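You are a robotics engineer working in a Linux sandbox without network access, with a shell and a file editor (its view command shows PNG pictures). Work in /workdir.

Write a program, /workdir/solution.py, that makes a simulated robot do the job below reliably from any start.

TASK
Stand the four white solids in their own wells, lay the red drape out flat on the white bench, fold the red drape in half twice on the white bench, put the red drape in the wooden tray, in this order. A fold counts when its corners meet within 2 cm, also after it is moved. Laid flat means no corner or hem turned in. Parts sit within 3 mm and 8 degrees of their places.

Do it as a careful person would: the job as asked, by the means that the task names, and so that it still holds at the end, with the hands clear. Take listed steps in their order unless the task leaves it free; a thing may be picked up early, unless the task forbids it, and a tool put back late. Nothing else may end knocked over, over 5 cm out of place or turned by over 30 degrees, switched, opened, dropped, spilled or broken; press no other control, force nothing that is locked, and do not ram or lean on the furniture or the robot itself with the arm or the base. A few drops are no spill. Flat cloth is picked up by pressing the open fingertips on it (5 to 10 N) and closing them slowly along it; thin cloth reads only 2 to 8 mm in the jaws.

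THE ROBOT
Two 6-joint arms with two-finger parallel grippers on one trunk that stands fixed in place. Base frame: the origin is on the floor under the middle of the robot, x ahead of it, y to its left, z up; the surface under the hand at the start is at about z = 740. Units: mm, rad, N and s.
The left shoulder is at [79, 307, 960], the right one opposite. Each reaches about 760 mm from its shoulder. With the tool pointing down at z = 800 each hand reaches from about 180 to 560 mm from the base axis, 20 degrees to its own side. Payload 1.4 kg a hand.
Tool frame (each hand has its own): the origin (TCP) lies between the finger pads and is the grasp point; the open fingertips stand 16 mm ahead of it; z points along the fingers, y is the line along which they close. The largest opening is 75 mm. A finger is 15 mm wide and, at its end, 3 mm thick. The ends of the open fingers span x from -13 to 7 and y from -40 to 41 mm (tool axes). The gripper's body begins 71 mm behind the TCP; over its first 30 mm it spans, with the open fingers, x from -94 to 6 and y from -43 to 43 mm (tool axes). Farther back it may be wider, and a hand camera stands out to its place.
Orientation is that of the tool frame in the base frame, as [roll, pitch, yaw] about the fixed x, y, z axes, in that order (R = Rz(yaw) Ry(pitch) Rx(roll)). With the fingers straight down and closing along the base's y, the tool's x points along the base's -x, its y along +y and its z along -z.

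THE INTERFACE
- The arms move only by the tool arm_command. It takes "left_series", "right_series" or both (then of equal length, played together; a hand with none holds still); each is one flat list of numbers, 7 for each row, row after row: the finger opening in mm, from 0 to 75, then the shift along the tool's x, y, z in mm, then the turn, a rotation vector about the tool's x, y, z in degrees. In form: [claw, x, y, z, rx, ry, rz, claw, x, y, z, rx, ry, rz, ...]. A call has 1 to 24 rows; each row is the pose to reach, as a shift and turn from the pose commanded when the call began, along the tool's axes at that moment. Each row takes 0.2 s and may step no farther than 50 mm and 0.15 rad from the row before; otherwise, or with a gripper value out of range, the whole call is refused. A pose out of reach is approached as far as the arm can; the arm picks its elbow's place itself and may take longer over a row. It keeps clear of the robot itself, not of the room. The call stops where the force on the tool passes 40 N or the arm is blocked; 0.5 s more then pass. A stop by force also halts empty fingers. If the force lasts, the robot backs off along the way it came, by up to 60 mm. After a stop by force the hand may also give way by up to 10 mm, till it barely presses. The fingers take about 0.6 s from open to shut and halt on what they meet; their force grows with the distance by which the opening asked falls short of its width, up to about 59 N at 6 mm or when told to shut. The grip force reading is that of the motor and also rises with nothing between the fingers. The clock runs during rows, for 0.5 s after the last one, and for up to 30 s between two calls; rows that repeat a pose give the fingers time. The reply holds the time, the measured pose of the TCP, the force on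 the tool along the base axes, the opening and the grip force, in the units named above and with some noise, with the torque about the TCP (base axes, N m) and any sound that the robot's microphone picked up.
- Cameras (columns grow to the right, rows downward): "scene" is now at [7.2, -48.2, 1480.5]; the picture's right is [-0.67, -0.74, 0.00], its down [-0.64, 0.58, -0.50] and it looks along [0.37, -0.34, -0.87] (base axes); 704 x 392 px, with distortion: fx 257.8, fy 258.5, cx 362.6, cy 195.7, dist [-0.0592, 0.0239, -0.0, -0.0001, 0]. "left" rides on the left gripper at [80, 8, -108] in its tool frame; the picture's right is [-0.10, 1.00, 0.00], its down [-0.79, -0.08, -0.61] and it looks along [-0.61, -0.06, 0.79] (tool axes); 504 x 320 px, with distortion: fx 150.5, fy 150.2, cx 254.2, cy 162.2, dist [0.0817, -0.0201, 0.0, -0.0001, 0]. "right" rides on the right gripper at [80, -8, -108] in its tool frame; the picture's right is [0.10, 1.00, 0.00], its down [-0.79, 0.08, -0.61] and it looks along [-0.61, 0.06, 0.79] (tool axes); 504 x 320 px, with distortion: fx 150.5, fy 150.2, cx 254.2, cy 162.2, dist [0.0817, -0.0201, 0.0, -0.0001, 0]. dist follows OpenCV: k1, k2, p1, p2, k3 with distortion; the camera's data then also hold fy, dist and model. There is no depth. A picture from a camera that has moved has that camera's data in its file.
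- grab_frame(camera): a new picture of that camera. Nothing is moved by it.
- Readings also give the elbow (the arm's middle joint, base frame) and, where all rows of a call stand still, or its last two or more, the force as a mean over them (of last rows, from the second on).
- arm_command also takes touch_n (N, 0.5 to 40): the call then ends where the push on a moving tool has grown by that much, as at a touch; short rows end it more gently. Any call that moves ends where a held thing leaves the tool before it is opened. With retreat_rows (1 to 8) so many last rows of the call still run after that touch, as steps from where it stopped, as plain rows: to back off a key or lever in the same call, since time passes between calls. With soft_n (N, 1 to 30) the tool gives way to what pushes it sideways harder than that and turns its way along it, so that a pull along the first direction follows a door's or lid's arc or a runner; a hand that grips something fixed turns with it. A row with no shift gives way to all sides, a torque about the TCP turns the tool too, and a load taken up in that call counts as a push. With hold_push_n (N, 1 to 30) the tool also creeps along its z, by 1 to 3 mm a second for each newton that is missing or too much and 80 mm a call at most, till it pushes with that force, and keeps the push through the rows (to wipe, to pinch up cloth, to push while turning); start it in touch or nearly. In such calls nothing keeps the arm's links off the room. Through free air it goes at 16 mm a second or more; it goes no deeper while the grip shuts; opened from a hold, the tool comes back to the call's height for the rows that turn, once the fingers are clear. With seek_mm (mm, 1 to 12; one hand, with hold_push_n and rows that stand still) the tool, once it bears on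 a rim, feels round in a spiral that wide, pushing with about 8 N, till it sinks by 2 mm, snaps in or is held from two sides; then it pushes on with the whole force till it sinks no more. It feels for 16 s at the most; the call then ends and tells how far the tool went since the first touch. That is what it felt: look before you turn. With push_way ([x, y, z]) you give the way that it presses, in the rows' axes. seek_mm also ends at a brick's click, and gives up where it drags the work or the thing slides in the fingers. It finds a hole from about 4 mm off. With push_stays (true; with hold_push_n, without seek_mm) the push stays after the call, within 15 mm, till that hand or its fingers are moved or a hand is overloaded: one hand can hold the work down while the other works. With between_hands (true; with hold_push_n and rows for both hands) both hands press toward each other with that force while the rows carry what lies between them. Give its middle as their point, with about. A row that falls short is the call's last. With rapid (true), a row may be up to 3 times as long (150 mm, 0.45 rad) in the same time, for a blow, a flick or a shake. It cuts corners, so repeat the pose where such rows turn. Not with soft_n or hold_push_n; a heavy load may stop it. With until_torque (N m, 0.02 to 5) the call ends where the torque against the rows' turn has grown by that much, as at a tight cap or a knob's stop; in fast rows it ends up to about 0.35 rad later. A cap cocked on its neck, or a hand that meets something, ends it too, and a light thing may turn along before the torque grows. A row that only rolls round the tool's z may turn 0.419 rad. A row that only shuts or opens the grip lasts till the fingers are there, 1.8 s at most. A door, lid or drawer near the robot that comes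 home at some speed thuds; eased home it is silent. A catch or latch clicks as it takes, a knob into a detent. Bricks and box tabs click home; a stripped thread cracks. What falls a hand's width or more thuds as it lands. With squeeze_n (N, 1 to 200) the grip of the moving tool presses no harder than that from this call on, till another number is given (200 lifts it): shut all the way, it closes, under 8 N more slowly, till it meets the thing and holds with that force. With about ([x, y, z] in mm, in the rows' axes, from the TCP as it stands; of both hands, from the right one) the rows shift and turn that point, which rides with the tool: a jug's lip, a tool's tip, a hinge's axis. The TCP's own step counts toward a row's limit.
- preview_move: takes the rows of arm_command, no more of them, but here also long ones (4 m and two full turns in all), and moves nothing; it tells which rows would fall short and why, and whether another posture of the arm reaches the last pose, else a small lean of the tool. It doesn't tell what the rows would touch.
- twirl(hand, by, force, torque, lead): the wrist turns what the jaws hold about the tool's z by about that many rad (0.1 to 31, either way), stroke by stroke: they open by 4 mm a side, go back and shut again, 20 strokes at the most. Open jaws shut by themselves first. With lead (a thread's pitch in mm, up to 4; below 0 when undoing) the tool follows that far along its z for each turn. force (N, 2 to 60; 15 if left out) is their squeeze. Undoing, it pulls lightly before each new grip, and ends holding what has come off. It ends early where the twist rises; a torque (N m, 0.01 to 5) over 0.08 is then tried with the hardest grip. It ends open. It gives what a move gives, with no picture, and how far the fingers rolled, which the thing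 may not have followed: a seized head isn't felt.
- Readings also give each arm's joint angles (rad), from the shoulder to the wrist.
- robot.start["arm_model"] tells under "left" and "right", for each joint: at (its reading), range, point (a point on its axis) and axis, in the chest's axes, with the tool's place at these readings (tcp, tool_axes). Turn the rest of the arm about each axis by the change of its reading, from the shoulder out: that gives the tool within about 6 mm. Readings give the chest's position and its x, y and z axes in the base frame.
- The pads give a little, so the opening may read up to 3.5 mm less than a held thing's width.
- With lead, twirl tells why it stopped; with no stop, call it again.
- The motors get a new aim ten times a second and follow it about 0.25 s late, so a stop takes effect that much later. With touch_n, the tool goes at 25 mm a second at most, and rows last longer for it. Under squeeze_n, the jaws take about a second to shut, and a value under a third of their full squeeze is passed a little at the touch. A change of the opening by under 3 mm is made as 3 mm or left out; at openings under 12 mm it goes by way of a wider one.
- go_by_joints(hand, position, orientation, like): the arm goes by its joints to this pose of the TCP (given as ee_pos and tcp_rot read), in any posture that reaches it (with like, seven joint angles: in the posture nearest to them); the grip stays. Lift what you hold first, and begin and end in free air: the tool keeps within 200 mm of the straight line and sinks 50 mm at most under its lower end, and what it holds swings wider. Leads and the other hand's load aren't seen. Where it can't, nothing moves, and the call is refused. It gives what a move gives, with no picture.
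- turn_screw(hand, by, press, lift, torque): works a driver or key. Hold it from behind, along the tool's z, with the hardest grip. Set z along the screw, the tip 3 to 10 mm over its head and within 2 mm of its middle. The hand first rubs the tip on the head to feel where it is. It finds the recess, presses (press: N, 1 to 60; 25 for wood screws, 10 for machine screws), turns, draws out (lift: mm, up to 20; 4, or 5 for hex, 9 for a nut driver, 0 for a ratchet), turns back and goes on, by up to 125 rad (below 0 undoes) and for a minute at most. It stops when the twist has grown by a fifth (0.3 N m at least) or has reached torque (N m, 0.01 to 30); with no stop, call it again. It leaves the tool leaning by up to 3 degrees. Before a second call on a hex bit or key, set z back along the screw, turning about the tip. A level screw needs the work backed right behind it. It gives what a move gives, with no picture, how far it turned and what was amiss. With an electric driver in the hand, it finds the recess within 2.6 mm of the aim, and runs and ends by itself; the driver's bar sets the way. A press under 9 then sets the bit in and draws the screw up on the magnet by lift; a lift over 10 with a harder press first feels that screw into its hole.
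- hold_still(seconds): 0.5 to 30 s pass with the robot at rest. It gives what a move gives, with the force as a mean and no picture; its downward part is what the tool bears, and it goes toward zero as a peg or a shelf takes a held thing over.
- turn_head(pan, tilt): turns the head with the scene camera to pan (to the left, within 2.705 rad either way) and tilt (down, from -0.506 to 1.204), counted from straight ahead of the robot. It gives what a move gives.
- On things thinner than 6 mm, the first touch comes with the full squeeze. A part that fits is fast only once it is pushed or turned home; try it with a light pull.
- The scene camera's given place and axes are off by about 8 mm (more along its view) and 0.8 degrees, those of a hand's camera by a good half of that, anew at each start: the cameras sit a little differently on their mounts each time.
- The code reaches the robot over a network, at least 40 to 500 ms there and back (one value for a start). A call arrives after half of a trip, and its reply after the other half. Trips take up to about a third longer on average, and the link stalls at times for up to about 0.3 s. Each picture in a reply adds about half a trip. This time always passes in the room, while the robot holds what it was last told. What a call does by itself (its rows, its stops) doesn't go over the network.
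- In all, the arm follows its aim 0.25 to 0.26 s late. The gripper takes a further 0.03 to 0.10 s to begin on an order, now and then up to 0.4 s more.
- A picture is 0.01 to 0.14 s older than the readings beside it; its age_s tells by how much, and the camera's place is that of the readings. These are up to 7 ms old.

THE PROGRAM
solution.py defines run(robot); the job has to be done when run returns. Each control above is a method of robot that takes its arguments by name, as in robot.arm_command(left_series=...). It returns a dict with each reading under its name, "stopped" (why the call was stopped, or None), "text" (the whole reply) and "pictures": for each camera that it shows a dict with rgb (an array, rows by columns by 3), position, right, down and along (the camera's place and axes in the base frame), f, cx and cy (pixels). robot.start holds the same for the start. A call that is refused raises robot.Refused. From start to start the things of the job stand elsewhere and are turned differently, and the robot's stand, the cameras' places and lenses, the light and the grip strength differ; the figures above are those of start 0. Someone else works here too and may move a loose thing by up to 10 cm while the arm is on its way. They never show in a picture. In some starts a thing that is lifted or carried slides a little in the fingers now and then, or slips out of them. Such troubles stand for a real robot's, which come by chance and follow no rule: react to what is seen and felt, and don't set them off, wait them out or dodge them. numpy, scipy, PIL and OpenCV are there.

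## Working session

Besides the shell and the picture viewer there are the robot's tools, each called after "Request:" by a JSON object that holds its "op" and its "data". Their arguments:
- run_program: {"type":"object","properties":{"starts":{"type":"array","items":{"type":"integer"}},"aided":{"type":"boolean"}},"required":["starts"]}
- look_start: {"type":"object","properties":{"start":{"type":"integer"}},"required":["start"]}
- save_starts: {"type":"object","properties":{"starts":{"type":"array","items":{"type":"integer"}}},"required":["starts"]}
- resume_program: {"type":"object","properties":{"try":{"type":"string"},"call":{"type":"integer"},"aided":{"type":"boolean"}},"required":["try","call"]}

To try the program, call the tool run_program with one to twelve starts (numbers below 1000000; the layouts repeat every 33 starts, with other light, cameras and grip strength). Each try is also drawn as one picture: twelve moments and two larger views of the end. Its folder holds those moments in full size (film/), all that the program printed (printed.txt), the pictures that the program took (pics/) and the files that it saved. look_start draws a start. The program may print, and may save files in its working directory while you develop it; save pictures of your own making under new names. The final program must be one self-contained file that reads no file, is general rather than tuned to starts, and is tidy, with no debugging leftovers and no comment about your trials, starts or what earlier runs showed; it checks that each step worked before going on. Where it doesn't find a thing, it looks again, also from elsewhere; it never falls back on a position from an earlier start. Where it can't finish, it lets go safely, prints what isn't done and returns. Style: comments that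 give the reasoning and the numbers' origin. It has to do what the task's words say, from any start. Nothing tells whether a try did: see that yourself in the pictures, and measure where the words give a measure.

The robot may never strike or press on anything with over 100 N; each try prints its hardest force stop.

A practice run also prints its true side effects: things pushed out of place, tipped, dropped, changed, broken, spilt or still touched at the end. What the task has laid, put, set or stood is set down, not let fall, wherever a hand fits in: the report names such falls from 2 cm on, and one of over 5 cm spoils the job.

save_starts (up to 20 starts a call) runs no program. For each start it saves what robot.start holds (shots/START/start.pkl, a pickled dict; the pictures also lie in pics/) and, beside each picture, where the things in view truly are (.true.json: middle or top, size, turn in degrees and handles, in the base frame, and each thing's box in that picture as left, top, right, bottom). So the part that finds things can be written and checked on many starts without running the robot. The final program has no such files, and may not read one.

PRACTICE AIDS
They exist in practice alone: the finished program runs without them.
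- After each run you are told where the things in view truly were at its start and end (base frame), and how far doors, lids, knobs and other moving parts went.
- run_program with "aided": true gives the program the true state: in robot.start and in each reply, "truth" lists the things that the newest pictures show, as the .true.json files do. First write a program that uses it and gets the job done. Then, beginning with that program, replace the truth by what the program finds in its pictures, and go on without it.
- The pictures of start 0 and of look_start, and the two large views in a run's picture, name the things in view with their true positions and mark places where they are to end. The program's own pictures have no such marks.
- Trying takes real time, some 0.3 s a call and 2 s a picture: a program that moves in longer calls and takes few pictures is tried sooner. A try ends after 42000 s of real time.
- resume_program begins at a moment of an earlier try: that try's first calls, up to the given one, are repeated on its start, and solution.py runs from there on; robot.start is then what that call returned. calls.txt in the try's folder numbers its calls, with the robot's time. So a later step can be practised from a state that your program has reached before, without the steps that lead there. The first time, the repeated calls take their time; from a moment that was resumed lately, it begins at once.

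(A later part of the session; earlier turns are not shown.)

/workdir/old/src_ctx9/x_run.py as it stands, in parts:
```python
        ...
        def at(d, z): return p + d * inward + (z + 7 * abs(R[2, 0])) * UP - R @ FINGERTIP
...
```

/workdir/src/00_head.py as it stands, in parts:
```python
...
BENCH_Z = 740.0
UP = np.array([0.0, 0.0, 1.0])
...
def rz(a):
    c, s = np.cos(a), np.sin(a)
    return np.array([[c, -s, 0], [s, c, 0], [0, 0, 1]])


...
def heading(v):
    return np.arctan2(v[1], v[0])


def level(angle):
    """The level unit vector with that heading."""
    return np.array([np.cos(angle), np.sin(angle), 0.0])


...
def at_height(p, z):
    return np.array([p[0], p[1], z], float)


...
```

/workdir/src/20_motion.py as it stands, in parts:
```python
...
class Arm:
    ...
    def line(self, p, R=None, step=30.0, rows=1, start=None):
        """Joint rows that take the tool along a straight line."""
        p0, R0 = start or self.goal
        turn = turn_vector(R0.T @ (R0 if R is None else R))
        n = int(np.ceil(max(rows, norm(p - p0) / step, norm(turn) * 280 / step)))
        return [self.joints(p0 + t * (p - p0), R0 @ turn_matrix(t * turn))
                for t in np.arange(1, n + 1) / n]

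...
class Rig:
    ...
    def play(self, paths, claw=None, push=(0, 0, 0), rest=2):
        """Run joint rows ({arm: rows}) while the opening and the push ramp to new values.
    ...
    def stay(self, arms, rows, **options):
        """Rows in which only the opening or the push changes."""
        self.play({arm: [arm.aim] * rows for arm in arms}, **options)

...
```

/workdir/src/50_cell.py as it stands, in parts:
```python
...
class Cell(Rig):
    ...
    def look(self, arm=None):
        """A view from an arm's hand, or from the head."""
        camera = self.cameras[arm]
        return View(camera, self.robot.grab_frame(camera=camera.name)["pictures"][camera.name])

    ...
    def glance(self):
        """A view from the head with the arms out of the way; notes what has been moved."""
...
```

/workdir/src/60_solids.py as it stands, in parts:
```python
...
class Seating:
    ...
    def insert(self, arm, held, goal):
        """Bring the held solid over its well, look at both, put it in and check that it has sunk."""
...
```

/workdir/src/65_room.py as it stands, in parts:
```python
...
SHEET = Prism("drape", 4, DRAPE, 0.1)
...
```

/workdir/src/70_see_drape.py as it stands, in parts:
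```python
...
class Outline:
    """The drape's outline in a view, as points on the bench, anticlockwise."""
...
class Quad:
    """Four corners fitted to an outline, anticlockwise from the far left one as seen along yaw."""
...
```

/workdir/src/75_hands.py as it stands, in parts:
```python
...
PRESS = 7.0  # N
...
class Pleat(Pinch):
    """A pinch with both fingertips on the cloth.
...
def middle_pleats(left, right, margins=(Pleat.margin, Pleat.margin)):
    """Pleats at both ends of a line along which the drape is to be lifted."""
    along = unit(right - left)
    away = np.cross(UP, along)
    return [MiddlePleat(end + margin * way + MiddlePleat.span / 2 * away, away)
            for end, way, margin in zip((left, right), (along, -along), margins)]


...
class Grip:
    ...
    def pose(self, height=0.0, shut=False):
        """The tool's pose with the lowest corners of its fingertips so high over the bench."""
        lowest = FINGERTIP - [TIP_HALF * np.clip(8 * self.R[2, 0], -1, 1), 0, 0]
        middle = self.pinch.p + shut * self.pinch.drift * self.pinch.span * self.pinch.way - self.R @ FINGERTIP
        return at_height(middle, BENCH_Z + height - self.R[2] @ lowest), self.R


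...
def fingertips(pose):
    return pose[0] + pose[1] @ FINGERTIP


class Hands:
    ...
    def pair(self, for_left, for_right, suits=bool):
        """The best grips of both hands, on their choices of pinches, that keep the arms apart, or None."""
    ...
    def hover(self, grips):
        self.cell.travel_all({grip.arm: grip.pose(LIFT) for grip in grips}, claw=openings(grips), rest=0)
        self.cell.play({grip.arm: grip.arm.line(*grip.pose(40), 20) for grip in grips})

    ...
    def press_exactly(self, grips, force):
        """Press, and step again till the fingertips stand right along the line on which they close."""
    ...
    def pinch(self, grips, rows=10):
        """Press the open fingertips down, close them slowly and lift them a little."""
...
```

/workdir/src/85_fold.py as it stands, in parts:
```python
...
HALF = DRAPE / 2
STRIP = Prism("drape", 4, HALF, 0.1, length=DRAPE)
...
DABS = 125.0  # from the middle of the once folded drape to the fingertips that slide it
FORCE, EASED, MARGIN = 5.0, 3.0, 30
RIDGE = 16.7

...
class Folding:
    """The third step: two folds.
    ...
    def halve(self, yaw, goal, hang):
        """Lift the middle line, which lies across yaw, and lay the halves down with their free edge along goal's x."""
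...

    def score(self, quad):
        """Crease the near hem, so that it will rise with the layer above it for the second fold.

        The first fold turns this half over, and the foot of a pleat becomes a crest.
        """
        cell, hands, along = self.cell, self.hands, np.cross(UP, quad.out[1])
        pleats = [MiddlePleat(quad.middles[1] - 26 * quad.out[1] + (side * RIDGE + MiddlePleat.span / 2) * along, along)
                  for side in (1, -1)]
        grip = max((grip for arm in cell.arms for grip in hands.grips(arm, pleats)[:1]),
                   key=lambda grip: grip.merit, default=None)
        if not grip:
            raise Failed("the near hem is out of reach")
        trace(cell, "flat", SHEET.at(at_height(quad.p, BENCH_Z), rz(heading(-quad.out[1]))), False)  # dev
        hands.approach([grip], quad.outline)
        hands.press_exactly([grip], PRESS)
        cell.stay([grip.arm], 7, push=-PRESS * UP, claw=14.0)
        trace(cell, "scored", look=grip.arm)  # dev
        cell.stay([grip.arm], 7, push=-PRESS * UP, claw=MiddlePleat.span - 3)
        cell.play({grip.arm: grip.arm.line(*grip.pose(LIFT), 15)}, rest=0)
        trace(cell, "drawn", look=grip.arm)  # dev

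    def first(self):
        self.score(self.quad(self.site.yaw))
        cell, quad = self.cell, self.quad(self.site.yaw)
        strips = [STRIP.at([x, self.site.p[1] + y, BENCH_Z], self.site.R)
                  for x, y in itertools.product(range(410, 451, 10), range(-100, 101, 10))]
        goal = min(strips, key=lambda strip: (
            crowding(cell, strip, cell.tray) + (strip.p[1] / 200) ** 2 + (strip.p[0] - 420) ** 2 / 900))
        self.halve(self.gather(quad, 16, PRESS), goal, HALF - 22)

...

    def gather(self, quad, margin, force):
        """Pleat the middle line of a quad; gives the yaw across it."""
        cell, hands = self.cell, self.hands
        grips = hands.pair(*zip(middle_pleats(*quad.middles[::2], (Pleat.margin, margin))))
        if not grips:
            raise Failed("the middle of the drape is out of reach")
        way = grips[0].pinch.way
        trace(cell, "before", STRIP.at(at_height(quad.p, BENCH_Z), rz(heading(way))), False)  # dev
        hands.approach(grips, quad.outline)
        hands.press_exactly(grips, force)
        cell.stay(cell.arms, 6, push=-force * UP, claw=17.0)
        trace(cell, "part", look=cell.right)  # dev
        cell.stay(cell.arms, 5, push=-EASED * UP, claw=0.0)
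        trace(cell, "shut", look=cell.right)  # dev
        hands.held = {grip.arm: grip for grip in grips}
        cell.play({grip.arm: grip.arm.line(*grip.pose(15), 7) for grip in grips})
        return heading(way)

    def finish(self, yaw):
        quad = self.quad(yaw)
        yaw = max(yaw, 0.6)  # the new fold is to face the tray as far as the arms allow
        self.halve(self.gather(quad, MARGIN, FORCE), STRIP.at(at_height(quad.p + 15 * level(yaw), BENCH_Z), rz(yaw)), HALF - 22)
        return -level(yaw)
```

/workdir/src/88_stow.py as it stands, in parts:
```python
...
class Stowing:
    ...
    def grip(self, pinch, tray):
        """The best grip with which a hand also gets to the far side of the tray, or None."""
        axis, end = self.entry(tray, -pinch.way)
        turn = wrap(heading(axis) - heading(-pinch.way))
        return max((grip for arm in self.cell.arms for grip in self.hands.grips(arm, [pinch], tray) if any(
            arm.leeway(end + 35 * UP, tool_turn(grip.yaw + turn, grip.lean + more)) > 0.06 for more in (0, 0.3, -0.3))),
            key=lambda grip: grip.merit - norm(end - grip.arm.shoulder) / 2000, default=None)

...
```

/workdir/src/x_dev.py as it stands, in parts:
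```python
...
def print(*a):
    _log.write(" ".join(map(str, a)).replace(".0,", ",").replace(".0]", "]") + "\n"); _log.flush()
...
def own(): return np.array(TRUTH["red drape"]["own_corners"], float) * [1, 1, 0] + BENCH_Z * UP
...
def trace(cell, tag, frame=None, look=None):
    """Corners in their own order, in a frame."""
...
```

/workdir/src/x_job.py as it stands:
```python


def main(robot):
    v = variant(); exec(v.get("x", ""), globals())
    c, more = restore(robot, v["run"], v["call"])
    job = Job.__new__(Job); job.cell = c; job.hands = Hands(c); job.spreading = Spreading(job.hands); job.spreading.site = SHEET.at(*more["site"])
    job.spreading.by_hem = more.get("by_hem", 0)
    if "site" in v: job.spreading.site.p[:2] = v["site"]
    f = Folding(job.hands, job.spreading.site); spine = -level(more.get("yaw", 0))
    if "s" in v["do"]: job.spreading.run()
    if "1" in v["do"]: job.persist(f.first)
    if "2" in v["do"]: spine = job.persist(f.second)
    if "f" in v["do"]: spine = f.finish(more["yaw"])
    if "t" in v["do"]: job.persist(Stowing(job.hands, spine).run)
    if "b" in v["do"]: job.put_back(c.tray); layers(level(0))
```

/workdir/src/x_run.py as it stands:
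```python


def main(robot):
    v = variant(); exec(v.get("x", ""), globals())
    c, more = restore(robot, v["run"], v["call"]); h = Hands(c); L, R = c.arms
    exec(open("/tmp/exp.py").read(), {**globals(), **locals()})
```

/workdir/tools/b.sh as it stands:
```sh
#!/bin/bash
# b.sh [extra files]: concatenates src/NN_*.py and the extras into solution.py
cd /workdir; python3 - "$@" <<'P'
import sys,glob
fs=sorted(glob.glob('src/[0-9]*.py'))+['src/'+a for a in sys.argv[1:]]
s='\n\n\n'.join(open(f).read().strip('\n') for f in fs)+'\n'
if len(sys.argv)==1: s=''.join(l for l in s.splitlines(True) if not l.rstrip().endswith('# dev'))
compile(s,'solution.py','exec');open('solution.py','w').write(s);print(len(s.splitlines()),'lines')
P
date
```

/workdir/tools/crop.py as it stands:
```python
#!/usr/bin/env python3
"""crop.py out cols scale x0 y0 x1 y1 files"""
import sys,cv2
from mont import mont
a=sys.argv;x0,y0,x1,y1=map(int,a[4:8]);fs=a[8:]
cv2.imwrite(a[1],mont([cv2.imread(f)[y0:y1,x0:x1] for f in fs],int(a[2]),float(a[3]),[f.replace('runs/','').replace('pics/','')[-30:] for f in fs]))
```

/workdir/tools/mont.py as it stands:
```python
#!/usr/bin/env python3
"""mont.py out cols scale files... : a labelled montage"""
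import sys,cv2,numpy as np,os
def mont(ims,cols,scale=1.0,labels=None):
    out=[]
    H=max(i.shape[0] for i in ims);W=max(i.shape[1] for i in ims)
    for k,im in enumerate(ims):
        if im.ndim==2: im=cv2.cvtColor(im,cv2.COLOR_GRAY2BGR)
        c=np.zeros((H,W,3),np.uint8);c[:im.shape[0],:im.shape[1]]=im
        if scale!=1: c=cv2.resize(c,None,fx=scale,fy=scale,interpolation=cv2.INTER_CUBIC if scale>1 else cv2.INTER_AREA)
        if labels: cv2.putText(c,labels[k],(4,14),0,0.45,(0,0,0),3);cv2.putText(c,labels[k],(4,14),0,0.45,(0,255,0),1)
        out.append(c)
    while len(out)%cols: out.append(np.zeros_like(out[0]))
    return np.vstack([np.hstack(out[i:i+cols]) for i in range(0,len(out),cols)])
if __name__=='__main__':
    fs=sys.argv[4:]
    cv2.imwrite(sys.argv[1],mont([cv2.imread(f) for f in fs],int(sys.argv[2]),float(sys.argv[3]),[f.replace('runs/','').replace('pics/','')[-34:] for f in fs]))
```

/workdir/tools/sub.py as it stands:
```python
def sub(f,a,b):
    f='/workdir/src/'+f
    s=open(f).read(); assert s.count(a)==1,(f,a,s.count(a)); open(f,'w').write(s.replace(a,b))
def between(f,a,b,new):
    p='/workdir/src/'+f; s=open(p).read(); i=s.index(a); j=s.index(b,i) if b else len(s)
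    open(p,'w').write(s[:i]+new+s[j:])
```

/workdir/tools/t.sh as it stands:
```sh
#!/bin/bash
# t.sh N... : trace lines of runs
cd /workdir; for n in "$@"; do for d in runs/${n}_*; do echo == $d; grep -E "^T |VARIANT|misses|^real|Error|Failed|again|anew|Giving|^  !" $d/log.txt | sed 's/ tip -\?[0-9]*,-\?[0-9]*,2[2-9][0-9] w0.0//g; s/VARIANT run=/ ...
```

```bash
cd /workdir; tools/t.sh 107; ls runs/107*/keep* runs/107*/*.jpg
```

```text
== runs/107_start5
"082_start5",call=167,do="12"
T flat x -188,186,203,-188 y 196,197,-192,-199 z 1,1,1,1 top 10 
   misses [2.8]
T scored x -205,184,192,-199 y 174,197,-194,-178 z 1,1,1,1 top 18 tip -170,18,-1 w13.9 
T drawn x -199,184,193,-194 y 187,197,-194,-189 z 1,1,1,1 top 13 
T before x -190,193,196,-191 y 189,193,-198,-187 z 1,1,1,1 top 13 
   misses [9.3 3.2]
   misses [-1.3  3.2]
T part x -174,178,180,-173 y 200,194,-198,-197 z 1,1,1,1 top 18 tip 2,176,-2 w17.1 tip -2,-177,-2 w17.1 
T shut x -173,178,179,-172 y 200,194,-199,-197 z 1,1,1,1 top 19 tip 1,177,-1 w2.5 tip 0,-177,-1 w2.5 
T hang x 151,152,156,149 y 196,186,-193,-194 z 21,26,20,23 top 217 tip 154,186,202 w2.2 tip 148,-185,201 w2.2 
T folded x 74,76,97,93 y 205,199,-187,-187 z 1,1,2,1 top 12 
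T before x 201,196,-194,-194 y -96,-97,-100,-97 z 1,1,2,1 top 10 
   misses [5.6 2.5]
   misses [-0.5  2. ]
T part x 199,181,-176,-187 y -84,-93,-94,-83 z 3,1,2,1 top 23 tip 1,83,1 w17.1 tip -2,-66,1 w16.7 
T shut x 198,179,-176,-187 y -83,-92,-92,-82 z 3,1,2,1 top 24 tip 1,82,1 w2.2 tip -1,-65,1 w1.6 
T hang x 221,145,147,63 y -22,-99,-93,23 z 2,27,15,1 top 217 tip 158,76,198 w1.9 tip 148,-77,200 w1.6 
T folded x 158,87,84,32 y -6,-105,-91,29 z 1,1,1,0 top 40 
real 857
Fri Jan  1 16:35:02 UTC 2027
runs/107_start5/dbg_178_scored.jpg
runs/107_start5/dbg_181_drawn.jpg
runs/107_start5/dbg_198_part.jpg
runs/107_start5/dbg_200_shut.jpg
runs/107_start5/dbg_207_hang.jpg
runs/107_start5/dbg_213_folded.jpg
runs/107_start5/dbg_244_part.jpg
runs/107_start5/dbg_246_shut.jpg
runs/107_start5/dbg_252_hang.jpg
runs/107_start5/dbg_258_folded.jpg
runs/107_start5/keep_213.pkl
runs/107_start5/keep_226.pkl
runs/107_start5/keep_258.pkl
```

```bash
cd /workdir; python3 tools/mont.py v/a.png 2 0.75 runs/107_start5/dbg_178_scored.jpg runs/107_start5/dbg_244_part.jpg runs/104_start5/dbg_222_part.jpg runs/103_start5/dbg_222_part.jpg
```

```text
(no output)
```

View /workdir/v/a.png

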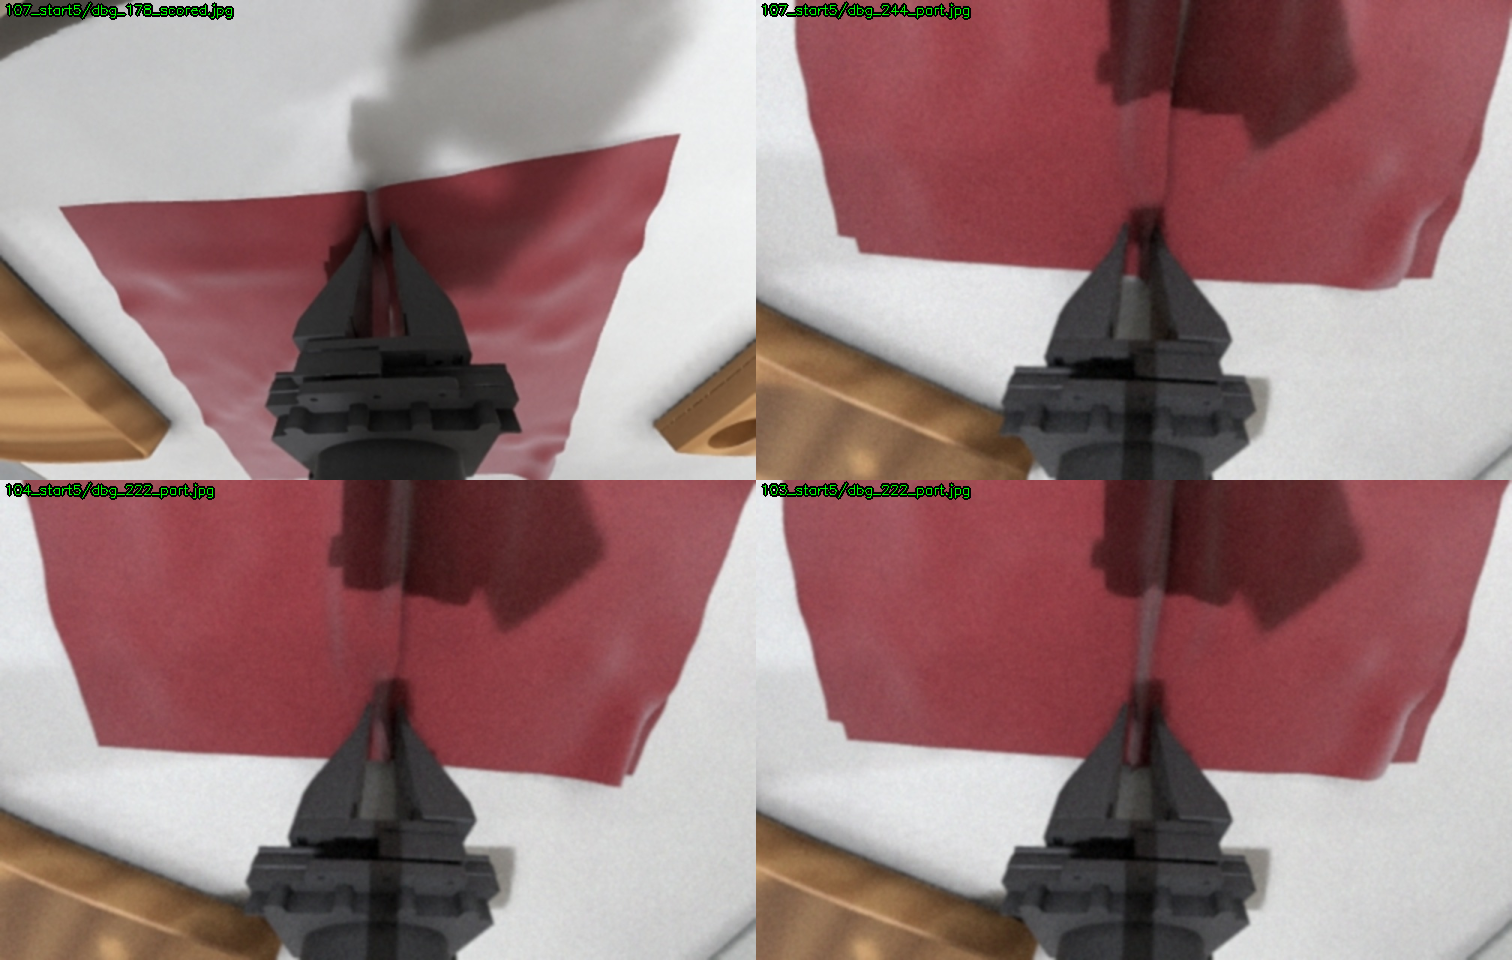

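```bash
cd /workdir
cat > /tmp/exp.py <<'E'
quad = Quad(Outline(c.glance()), more["yaw"])
way = middle_pleats(*quad.middles[::2])[0].way
trace(c, "before", STRIP.at(at_height(quad.p, BENCH_Z), rz(heading(way))), False)
began = False
for d in v["ds"]:
    grips = h.pair(*zip(middle_pleats(*(quad.middles[::2] + d * way), (16, v.get("inset", 36)))))
    if not grips: print("no grips", d); continue
    F = v["F"]; gl, gr = grips
    if not began: h.hover(grips)
    else: c.play({g.arm: g.arm.line(*g.pose(35), 25) for g in grips}, rest=0)
    began = True
    h.press_exactly([gl], 7)
    c.stay([L], 6, push=-7 * UP, claw=17.0, rest=0)
    c.stay([L], 4, push=-3.5 * UP, claw=0.0, rest=1)
    trace(c, "left%d" % d, look=R)
    gr.pinch.span = 45.0
    h.press_exactly([gr], F)
    c.stay([R], 5, push=-F * UP, claw=17.0, rest=0)
    c.stay([R], 4, push=-3 * UP, claw=0.0)
    trace(c, "shut%d" % d, look=R)
    if d == v["ds"][-1]:
        h.held = {g.arm: g for g in grips}
        c.play({g.arm: g.arm.line(*g.pose(15), 7) for g in grips})
        yaw = max(more["yaw"], 0.6); f = Folding(h, SHEET.at(*more["site"]))
        f.halve(heading(way), STRIP.at(at_height(quad.p + 15 * level(yaw), BENCH_Z), rz(yaw)), HALF - 22)
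        break
    c.stay(c.arms, 2, push=-5 * UP, rest=0)
    c.stay(c.arms, 6, push=-5 * UP, claw=54.0, rest=1)
    c.play({g.arm: g.arm.line(*g.pose(35), 15) for g in grips}, rest=0)
    trace(c, "open", look=R)
E
tools/b.sh x_dev.py x_run.py
cat > /tmp/variants <<'E'
run="107_start5",call=226,F=5,ds=[2]
run="107_start5",call=226,F=5,ds=[-48,2]
E
```

```text
3080 lines
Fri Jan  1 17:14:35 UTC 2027
```

Request:
{"op": "resume_program", "data": {"try": "107_start5", "call": 226, "aided": true}}

```text
start 5: the program ran to its end; ended at 514 s after 42 calls; force stops 0; side effects: drape tray was pushed out of place; picture: runs/108_start5/film.png
truly, at the start (base frame, mm): wooden holder middle [525.0, 409.0, 752.0], turned 157.0 degrees; white cube middle [226.0, 429.0, 770.0], turned -84.0 degrees; white cylinder middle [306.0, 437.0, 783.0], turned -84.0 degrees; white six-sided prism middle [318.0, 531.0, 779.0], turned -72.0 degrees; white ball middle [217.0, 512.0, 774.0], turned -84.0 degrees; red drape middle [380.0, 161.0, 762.0], its own corners [[400.0, 188.0, 740.0], [295.0, 250.0, 741.0], [379.0, 95.0, 741.0], [499.0, 101.0, 743.0]], 23% lying open; white bench top [496.0, 140.0, 740.0], turned 90.0 degrees; drape tray top [319.0, -105.0, 745.0], turned -96.0 degrees; wooden tray middle [319.0, -105.0, 754.0], turned -96.0 degrees; parts board middle [261.0, 475.0, 747.0], turned -84.0 degrees
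truly, at the end (base frame, mm): wooden holder middle [525.0, 409.0, 752.0], turned 157.0 degrees; white cube middle [226.0, 429.0, 770.0], turned -84.0 degrees; white cylinder middle [306.0, 437.0, 783.0], turned -84.0 degrees; white six-sided prism middle [318.0, 531.0, 779.0], turned -72.0 degrees; white ball middle [217.0, 512.0, 774.0], turned -84.0 degrees; red drape middle [429.0, 90.0, 747.0], its own corners [[554.0, 141.0, 744.0], [562.0, 33.0, 741.0], [556.0, 46.0, 741.0], [461.0, 117.0, 740.0]], 31% lying open; white bench top [496.0, 140.0, 740.0], turned 90.0 degrees; drape tray top [320.0, -306.0, 745.0], turned -95.0 degrees; parts board middle [261.0, 475.0, 747.0], turned -84.0 degrees
```

```bash
cd /workdir; tools/t.sh 108; python3 tools/mont.py v/a.png 2 0.75 runs/108_start5/dbg_*left2.jpg runs/108_start5/dbg_*shut2.jpg
```

```text
== runs/108_start5
"107_start5",call=226,F=5,ds=[2]
T before x 201,196,-194,-194 y -96,-97,-100,-97 z 1,1,2,1 top 10 
   misses [7.]
   misses [-0.1]
T left2 x 201,195,-192,-192 y -83,-85,-78,-75 z 1,1,2,1 top 21 tip 3,84,1 w2.2 tip -3,-61,37 w49.9 
   misses [4.4]
   misses [-4.2]
   misses [3.4]
T shut2 x 198,179,-174,-188 y -86,-94,-95,-80 z 3,1,2,1 top 22 tip 3,84,1 w2.2 tip 0,-58,2 w1.9 
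T hang x 201,160,160,91 y -34,-110,-107,15 z 2,33,27,1 top 220 tip 160,73,200 w2.2 tip 149,-77,212 w1.9 
T folded x 138,84,86,48 y -18,-112,-98,15 z 4,1,1,0 top 39 
real 452
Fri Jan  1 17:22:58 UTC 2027
```

View /workdir/v/a.png

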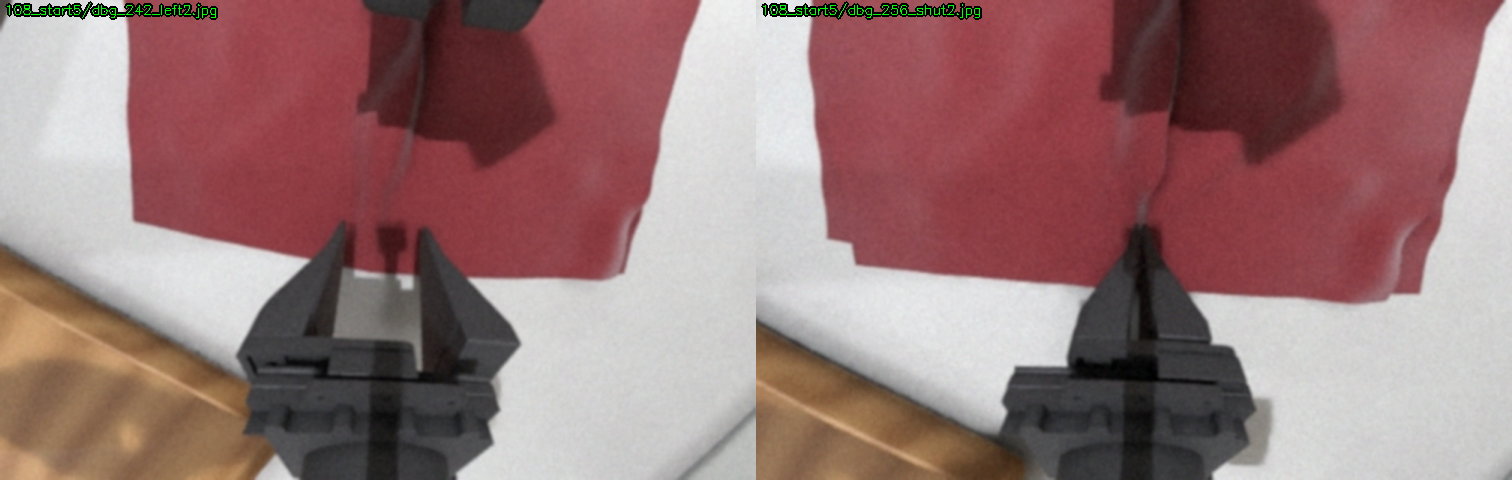

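```bash
cd /workdir
cat > /tmp/exp.py <<'E'
quad = Quad(Outline(c.glance()), more["yaw"])
way = middle_pleats(*quad.middles[::2])[0].way
f = STRIP.at(at_height(quad.p, BENCH_Z), rz(heading(way)))
trace(c, "before", f, False)
began = False
def xs(): 
    c.look(R); return ((own() - f.p) @ f.R)[:, 0]
for d in v["ds"]:
    grips = h.pair(*zip(middle_pleats(*(quad.middles[::2] + d * way), (16, v["inset"]))))
    if not grips: print("no grips", d); continue
    F = v["F"]; gl, gr = grips
    if not began: h.hover(grips)
    else: c.play({g.arm: g.arm.line(*g.pose(35), 25) for g in grips}, rest=0)
    began = True
    h.press_exactly(grips, F[0])
    x0 = xs(); out = []
    for w, force in zip((43, 36, 27, 17, 0), F):
        c.stay(c.arms, 2 + 2 * (w == 0), push=-force * UP, claw=float(w), rest=1)
        out.append("%d: %s z%.1f" % (w, ",".join("%d" % round(x) for x in xs() - x0), fingertips(R.pose)[2] - 740))
    print("T", d, "at", ((fingertips(R.pose) - f.p) @ f.R).round(), " | ".join(out), R.width)
    c.stay(c.arms, 2, push=-5 * UP, rest=0)
    c.stay(c.arms, 6, push=-5 * UP, claw=54.0, rest=1)
    c.play({g.arm: g.arm.line(*g.pose(35), 15) for g in grips}, rest=0)
E
tools/b.sh x_dev.py x_run.py
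cat > /tmp/variants <<'E'
run="107_start5",call=226,F=[10,10,10,10,2],inset=22,ds=[2,-48,-98,35]
run="107_start5",call=226,F=[14,14,5,4,2],inset=22,ds=[2,-48,-98,35]
E
```

```text
3080 lines
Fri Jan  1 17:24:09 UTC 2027
```

Request:
{"op": "resume_program", "data": {"try": "107_start5", "call": 226, "aided": true}}

```text
start 5: the program ran to its end; ended at 545 s after 81 calls; force stops 0; side effects: drape tray was pushed out of place; picture: runs/109_start5/film.png
truly, at the start (base frame, mm): wooden holder middle [525.0, 409.0, 752.0], turned 157.0 degrees; white cube middle [226.0, 429.0, 770.0], turned -84.0 degrees; white cylinder middle [306.0, 437.0, 783.0], turned -84.0 degrees; white six-sided prism middle [318.0, 531.0, 779.0], turned -72.0 degrees; white ball middle [217.0, 512.0, 774.0], turned -84.0 degrees; red drape middle [380.0, 161.0, 762.0], its own corners [[400.0, 188.0, 740.0], [295.0, 250.0, 741.0], [379.0, 95.0, 741.0], [499.0, 101.0, 743.0]], 23% lying open; white bench top [496.0, 140.0, 740.0], turned 90.0 degrees; drape tray top [319.0, -105.0, 745.0], turned -96.0 degrees; wooden tray middle [319.0, -105.0, 754.0], turned -96.0 degrees; parts board middle [261.0, 475.0, 747.0], turned -84.0 degrees
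truly, at the end (base frame, mm): wooden holder middle [525.0, 409.0, 752.0], turned 157.0 degrees; white cube middle [226.0, 429.0, 770.0], turned -84.0 degrees; white cylinder middle [306.0, 437.0, 783.0], turned -84.0 degrees; red drape middle [417.0, 56.0, 743.0], its own corners [[624.0, 44.0, 741.0], [620.0, 41.0, 741.0], [287.0, -95.0, 742.0], [274.0, -94.0, 741.0]], 47% lying open; white bench top [496.0, 140.0, 740.0], turned 90.0 degrees; drape tray top [320.0, -306.0, 745.0], turned -95.0 degrees; wooden tray middle [320.0, -306.0, 754.0], turned -95.0 degrees; parts board middle [261.0, 475.0, 747.0], turned -84.0 degrees
```

Request:
{"op": "resume_program", "data": {"try": "107_start5", "call": 226, "aided": true}}

```text
start 5: the program ran to its end; ended at 544 s after 74 calls; force stops 0; side effects: drape tray was pushed out of place; picture: runs/110_start5/film.png
truly, at the start (base frame, mm): wooden holder middle [525.0, 409.0, 752.0], turned 157.0 degrees; white cube middle [226.0, 429.0, 770.0], turned -84.0 degrees; white cylinder middle [306.0, 437.0, 783.0], turned -84.0 degrees; white six-sided prism middle [318.0, 531.0, 779.0], turned -72.0 degrees; white ball middle [217.0, 512.0, 774.0], turned -84.0 degrees; red drape middle [380.0, 161.0, 762.0], its own corners [[400.0, 188.0, 740.0], [295.0, 250.0, 741.0], [379.0, 95.0, 741.0], [499.0, 101.0, 743.0]], 23% lying open; white bench top [496.0, 140.0, 740.0], turned 90.0 degrees; drape tray top [319.0, -105.0, 745.0], turned -96.0 degrees; wooden tray middle [319.0, -105.0, 754.0], turned -96.0 degrees; parts board middle [261.0, 475.0, 747.0], turned -84.0 degrees
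truly, at the end (base frame, mm): wooden holder middle [525.0, 409.0, 752.0], turned 157.0 degrees; white cube middle [226.0, 429.0, 770.0], turned -84.0 degrees; white cylinder middle [306.0, 437.0, 783.0], turned -84.0 degrees; white six-sided prism middle [318.0, 531.0, 779.0], turned -72.0 degrees; red drape middle [411.0, 57.0, 743.0], its own corners [[619.0, 46.0, 741.0], [613.0, 41.0, 741.0], [272.0, -89.0, 742.0], [270.0, -89.0, 741.0]], 47% lying open; white bench top [496.0, 140.0, 740.0], turned 90.0 degrees; drape tray top [320.0, -306.0, 745.0], turned -95.0 degrees; wooden tray middle [320.0, -306.0, 754.0], turned -95.0 degrees; parts board middle [261.0, 475.0, 747.0], turned -84.0 degrees
```

```bash
cd /workdir; tools/t.sh 109 110 | grep -v misses; grep -h "no grips" runs/1{09,10}*/log.txt
```

```text
== runs/109_start5
"107_start5",call=226,F=[10,10,10,10,2],inset=22,ds=[2,-48,-98,35]
T before x 201,196,-194,-194 y -96,-98,-100,-97 z 1,1,2,1 top 10 
T 2 at [  1. -70.   2.] 43: -3,-3,4,2 z-0.8 | 36: -5,-5,8,7 z-0.7 | 27: -9,-9,12,11 z-0.7 | 17: -15,-15,17,16 z-0.7 | 0: -16,-17,17,16 z1.7 3.1
T -48 at [-50. -77.   2.] 43: -2,-2,2,1 z-0.5 | 36: -5,-5,6,4 z-0.5 | 27: -7,-7,10,8 z-0.5 | 17: -12,-13,16,14 z-0.5 | 0: -13,-14,20,17 z1.8 1.9
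  ! stopped in row 2 (left hand): the held thing left the tool; the commanded pose is now the measured one [18, 14.9]
T -98 at [-96. -76.   1.] 43: -1,-1,7,7 z-0.6 | 36: -4,-4,11,10 z-0.7 | 27: -9,-8,16,14 z-0.6 | 17: -14,-13,20,17 z-0.6 | 0: -14,-13,23,17 z1.1 1.9
real 416
== runs/110_start5
"107_start5",call=226,F=[14,14,5,4,2],inset=22,ds=[2,-48,-98,35]
T before x 201,196,-194,-194 y -96,-97,-100,-97 z 1,1,2,1 top 10 
T 2 at [  5. -70.   2.] 43: -3,-3,5,5 z-2.0 | 36: -6,-6,8,9 z-1.9 | 27: -14,-15,15,15 z0.8 | 17: -16,-13,18,17 z1.2 | 0: -16,-14,18,18 z2.5 2.5
T -48 at [-50. -75.   2.] 43: -3,-2,3,3 z-1.3 | 36: -6,-5,7,7 z-1.3 | 27: -11,-11,12,12 z0.8 | 17: -16,-14,16,16 z1.0 | 0: -16,-14,16,15 z1.7 2.8
T -98 at [-99. -77.   1.] 43: -4,-4,4,4 z-1.6 | 36: -7,-6,7,9 z-1.6 | 27: -12,-10,13,13 z0.5 | 17: -17,-15,18,18 z0.8 | 0: -20,-24,22,21 z1.3 3.4
real 404
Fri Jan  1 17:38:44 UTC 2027
no grips 35
no grips 35
```

```bash
cd /workdir
python3 - <<'P'
import sys; sys.path.insert(0,'tools')
from sub import *
between('85_fold.py','    def score(self, quad):','    def first(self):','')
sub('85_fold.py','''        self.score(self.quad(self.site.yaw))\n''','')
sub('85_fold.py','self.gather(quad, 16, PRESS)','self.gather(quad, Pleat.margin)')
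sub('85_fold.py','self.gather(quad, MARGIN, FORCE)','self.gather(quad, MARGIN)')
sub('85_fold.py','def gather(self, quad, margin, force):','def gather(self, quad, margin):')
between('85_fold.py','        hands.press_exactly(grips, force)','        hands.held = {grip.arm: grip for grip in grips}','''        hands.press_exactly(grips, GATHER[0][1])
        for opening, force in GATHER:
            cell.stay(cell.arms, 3, push=-force * UP, claw=opening, rest=1)
        trace(cell, "shut", look=cell.right)  # dev
''')
sub('85_fold.py','FORCE, EASED, MARGIN = 5.0, 3.0, 30\nRIDGE = 16.7','MARGIN = 23\nGATHER = (36.0, 14.0), (27.0, 5.0), (17.0, 4.0), (0.0, 2.5)')
P
tools/b.sh x_dev.py x_job.py
cat > /tmp/variants <<'E'
run="107_start5",call=226,do="f"
run="107_start5",call=226,do="f"
run="107_start5",call=226,do="f"
E
```

```text
3066 lines
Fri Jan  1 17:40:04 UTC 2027
```

Request:
{"op": "resume_program", "data": {"try": "107_start5", "call": 226, "aided": true}}

```text
start 5: the program ran to its end; ended at 503 s after 36 calls; force stops 0; side effects: drape tray was pushed out of place; picture: runs/111_start5/film.png
truly, at the start (base frame, mm): wooden holder middle [525.0, 409.0, 752.0], turned 157.0 degrees; white cube middle [226.0, 429.0, 770.0], turned -84.0 degrees; white cylinder middle [306.0, 437.0, 783.0], turned -84.0 degrees; white six-sided prism middle [318.0, 531.0, 779.0], turned -72.0 degrees; white ball middle [217.0, 512.0, 774.0], turned -84.0 degrees; red drape middle [380.0, 161.0, 762.0], its own corners [[400.0, 188.0, 740.0], [295.0, 250.0, 741.0], [379.0, 95.0, 741.0], [499.0, 101.0, 743.0]], 23% lying open; white bench top [496.0, 140.0, 740.0], turned 90.0 degrees; drape tray top [319.0, -105.0, 745.0], turned -96.0 degrees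; wooden tray middle [319.0, -105.0, 754.0], turned -96.0 degrees; parts board middle [261.0, 475.0, 747.0], turned -84.0 degrees
truly, at the end (base frame, mm): wooden holder middle [525.0, 409.0, 752.0], turned 157.0 degrees; white cube middle [226.0, 429.0, 770.0], turned -84.0 degrees; white cylinder middle [306.0, 437.0, 783.0], turned -84.0 degrees; white six-sided prism middle [318.0, 531.0, 779.0], turned -72.0 degrees; white ball middle [217.0, 512.0, 774.0], turned -84.0 degrees; red drape middle [431.0, 61.0, 743.0], its own corners [[570.0, 45.0, 744.0], [554.0, 28.0, 741.0], [550.0, 32.0, 741.0], [562.0, 53.0, 741.0]], 27% lying open; white bench top [496.0, 140.0, 740.0], turned 90.0 degrees; drape tray top [320.0, -306.0, 745.0], turned -95.0 degrees; parts board middle [261.0, 475.0, 747.0], turned -84.0 degrees
```

Request:
{"op": "resume_program", "data": {"try": "107_start5", "call": 226, "aided": true}}

```text
start 5: the program ran to its end; ended at 499 s after 33 calls; force stops 0; side effects: drape tray was pushed out of place; picture: runs/112_start5/film.png
truly, at the start (base frame, mm): wooden holder middle [525.0, 409.0, 752.0], turned 157.0 degrees; white cube middle [226.0, 429.0, 770.0], turned -84.0 degrees; white cylinder middle [306.0, 437.0, 783.0], turned -84.0 degrees; white six-sided prism middle [318.0, 531.0, 779.0], turned -72.0 degrees; white ball middle [217.0, 512.0, 774.0], turned -84.0 degrees; red drape middle [380.0, 161.0, 762.0], its own corners [[400.0, 188.0, 740.0], [295.0, 250.0, 741.0], [379.0, 95.0, 741.0], [499.0, 101.0, 743.0]], 23% lying open; white bench top [496.0, 140.0, 740.0], turned 90.0 degrees; drape tray top [319.0, -105.0, 745.0], turned -96.0 degrees; wooden tray middle [319.0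, -105.0, 754.0], turned -96.0 degrees; parts board middle [261.0, 475.0, 747.0], turned -84.0 degrees
truly, at the end (base frame, mm): wooden holder middle [525.0, 409.0, 752.0], turned 157.0 degrees; white cube middle [226.0, 429.0, 770.0], turned -84.0 degrees; white cylinder middle [306.0, 437.0, 783.0], turned -84.0 degrees; white six-sided prism middle [318.0, 531.0, 779.0], turned -72.0 degrees; white ball middle [217.0, 512.0, 774.0], turned -84.0 degrees; red drape middle [432.0, 64.0, 745.0], its own corners [[571.0, 49.0, 741.0], [564.0, 47.0, 742.0], [548.0, 31.0, 741.0], [555.0, 43.0, 741.0]], 26% lying open; white bench top [496.0, 140.0, 740.0], turned 90.0 degrees; drape tray top [320.0, -306.0, 745.0], turned -95.0 degrees; parts board middle [261.0, 475.0, 747.0], turned -84.0 degrees
```

Request:
{"op": "resume_program", "data": {"try": "107_start5", "call": 226, "aided": true}}

```text
start 5: the program ran to its end; ended at 498 s after 33 calls; force stops 0; side effects: drape tray was pushed out of place; picture: runs/113_start5/film.png
truly, at the start (base frame, mm): wooden holder middle [525.0, 409.0, 752.0], turned 157.0 degrees; white cube middle [226.0, 429.0, 770.0], turned -84.0 degrees; white cylinder middle [306.0, 437.0, 783.0], turned -84.0 degrees; white six-sided prism middle [318.0, 531.0, 779.0], turned -72.0 degrees; white ball middle [217.0, 512.0, 774.0], turned -84.0 degrees; red drape middle [380.0, 161.0, 762.0], its own corners [[400.0, 188.0, 740.0], [295.0, 250.0, 741.0], [379.0, 95.0, 741.0], [499.0, 101.0, 743.0]], 23% lying open; white bench top [496.0, 140.0, 740.0], turned 90.0 degrees; drape tray top [319.0, -105.0, 745.0], turned -96.0 degrees; wooden tray middle [319.0, -105.0, 754.0], turned -96.0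 degrees; parts board middle [261.0, 475.0, 747.0], turned -84.0 degrees
truly, at the end (base frame, mm): wooden holder middle [525.0, 409.0, 752.0], turned 157.0 degrees; white cube middle [226.0, 429.0, 770.0], turned -84.0 degrees; white cylinder middle [306.0, 437.0, 783.0], turned -84.0 degrees; white six-sided prism middle [318.0, 531.0, 779.0], turned -72.0 degrees; white ball middle [217.0, 512.0, 774.0], turned -84.0 degrees; red drape middle [429.0, 64.0, 744.0], its own corners [[567.0, 46.0, 743.0], [552.0, 30.0, 741.0], [550.0, 45.0, 741.0], [559.0, 57.0, 741.0]], 27% lying open; white bench top [496.0, 140.0, 740.0], turned 90.0 degrees; drape tray top [320.0, -306.0, 745.0], turned -95.0 degrees; parts board middle [261.0, 475.0, 747.0], turned -84.0 degrees
```

```bash
cd /workdir; tools/t.sh 111 112 113
```

```text
== runs/111_start5
"107_start5",call=226,do="f"
T before x 201,196,-194,-194 y -96,-97,-100,-97 z 1,1,2,1 top 10 
   misses [6.6 3.5]
   misses [1.1 3.5]
   misses [ 1.3 -3.2]
T shut x 179,149,-176,-176 y -100,-106,-93,-90 z 2,1,2,1 top 24 tip 1,84,2 w1.9 tip 4,-70,2 w2.8 
T hang x 155,147,143,144 y -110,-114,-97,-98 z 20,50,19,20 top 219 tip 159,77,200 w1.9 tip 151,-80,205 w2.8 WORST 35
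T folded x 97,74,73,95 y -106,-111,-106,-95 z 4,1,1,1 top 28 WORST 26
real 221
== runs/112_start5
"107_start5",call=226,do="f"
T before x 201,196,-194,-194 y -96,-98,-100,-97 z 1,1,2,1 top 10 
   misses [6.  2.3]
   misses [0.4 2.4]
T shut x 169,163,-163,-164 y -108,-108,-106,-103 z 1,1,2,1 top 22 tip 1,83,1 w1.6 tip -3,-70,2 w2.2 
T hang x 158,155,136,137 y -107,-109,-116,-115 z 22,41,39,39 top 216 tip 158,78,198 w1.6 tip 150,-81,205 w2.2 WORST 29
T folded x 100,93,71,83 y -104,-101,-106,-100 z 1,2,1,1 top 30 WORST 29
real 177
== runs/113_start5
"107_start5",call=226,do="f"
T before x 201,196,-194,-194 y -96,-97,-100,-97 z 1,1,2,1 top 10 
   misses [6.9 3.6]
   misses [ 0.5 -1.6]
T shut x 179,172,-178,-178 y -99,-100,-93,-90 z 1,1,2,1 top 23 tip 1,83,1 w1.6 tip 4,-70,2 w7.1 
T hang x 167,159,142,143 y -107,-117,-90,-93 z 20,49,16,15 top 217 tip 158,77,198 w1.6 tip 150,-79,202 w2.8 WORST 45
T folded x 95,74,80,95 y -104,-109,-95,-90 z 3,1,1,1 top 31 WORST 27
real 147
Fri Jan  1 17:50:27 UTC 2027
```

```bash
cd /workdir; head -5 tools/zoom.py tools/near.py tools/top.py | cut -c1-200; ls runs/113_start5/ runs/113_start5/film
```

```text
==> tools/zoom.py <==
"""zoom.py cols px half files: the camera's own view, cropped round the true corners"""
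import sys
exec(open('/workdir/tools/lib.py').read())
cols,px,half=map(int,sys.argv[1:4]); ims=[]
for f in sys.argv[4:]:

==> tools/near.py <==
"""near.py cols px half files: the camera's own view, cropped round the mean of the true corners"""
import sys
exec(open('/workdir/tools/lib.py').read())
cols,px,half=map(int,sys.argv[1:4]); ims=[]
for f in sys.argv[4:]:

==> tools/top.py <==
"""top.py cols px half files: rectified views from above round the drape (x up, y left), true corners as dots"""
import sys
exec(open('/workdir/tools/lib.py').read())
cols,px,half=map(int,sys.argv[1:4]); ims=[]
for f in sys.argv[4:]:
runs/113_start5/:
calls.txt
dbg_247_shut.jpg
dbg_247_shut.pkl
dbg_253_hang.jpg
dbg_253_hang.pkl
dbg_259_folded.jpg
dbg_259_folded.pkl
film
film.png
keep_259.pkl
log.txt
pics
printed.txt
solution.py
texts.txt

runs/113_start5/film:
00_432s.png
01_432s.png
02_441s.png
03_441s.png
04_465s.png
05_465s.png
06_479s.png
07_479s.png
08_498s.png
09_498s.png
10_498s.png
11_498s.png
```

```bash
cd /workdir; python3 tools/top.py 3 480 170 runs/113_start5/dbg_259_folded.pkl runs/111_start5/dbg_*folded.pkl runs/104_start5/dbg_*folded.pkl; cp v/a.png v/b.png; python3 tools/crop.py v/c.png 2 3.0 460 130 1000 560 runs/113_start5/dbg_253_hang.jpg 2>/dev/null; python3 -c "
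import cv2,numpy as np
a=cv2.imread('/workdir/v/b.png'); h=cv2.imread('/workdir/runs/113_start5/dbg_253_hang.jpg'); f=cv2.imread('/workdir/runs/113_start5/film/11_498s.png'); print(h.shape,f.shape)
h=cv2.resize(h,(720,int(h.shape[0]*720/h.shape[1]))); f=cv2.resize(f,(720,h.shape[0]))
cv2.imwrite('/workdir/v/a.png',np.vstack([a,np.hstack([h,f])]))"
```

```text
(784, 1408, 3) (400, 640, 3)
```

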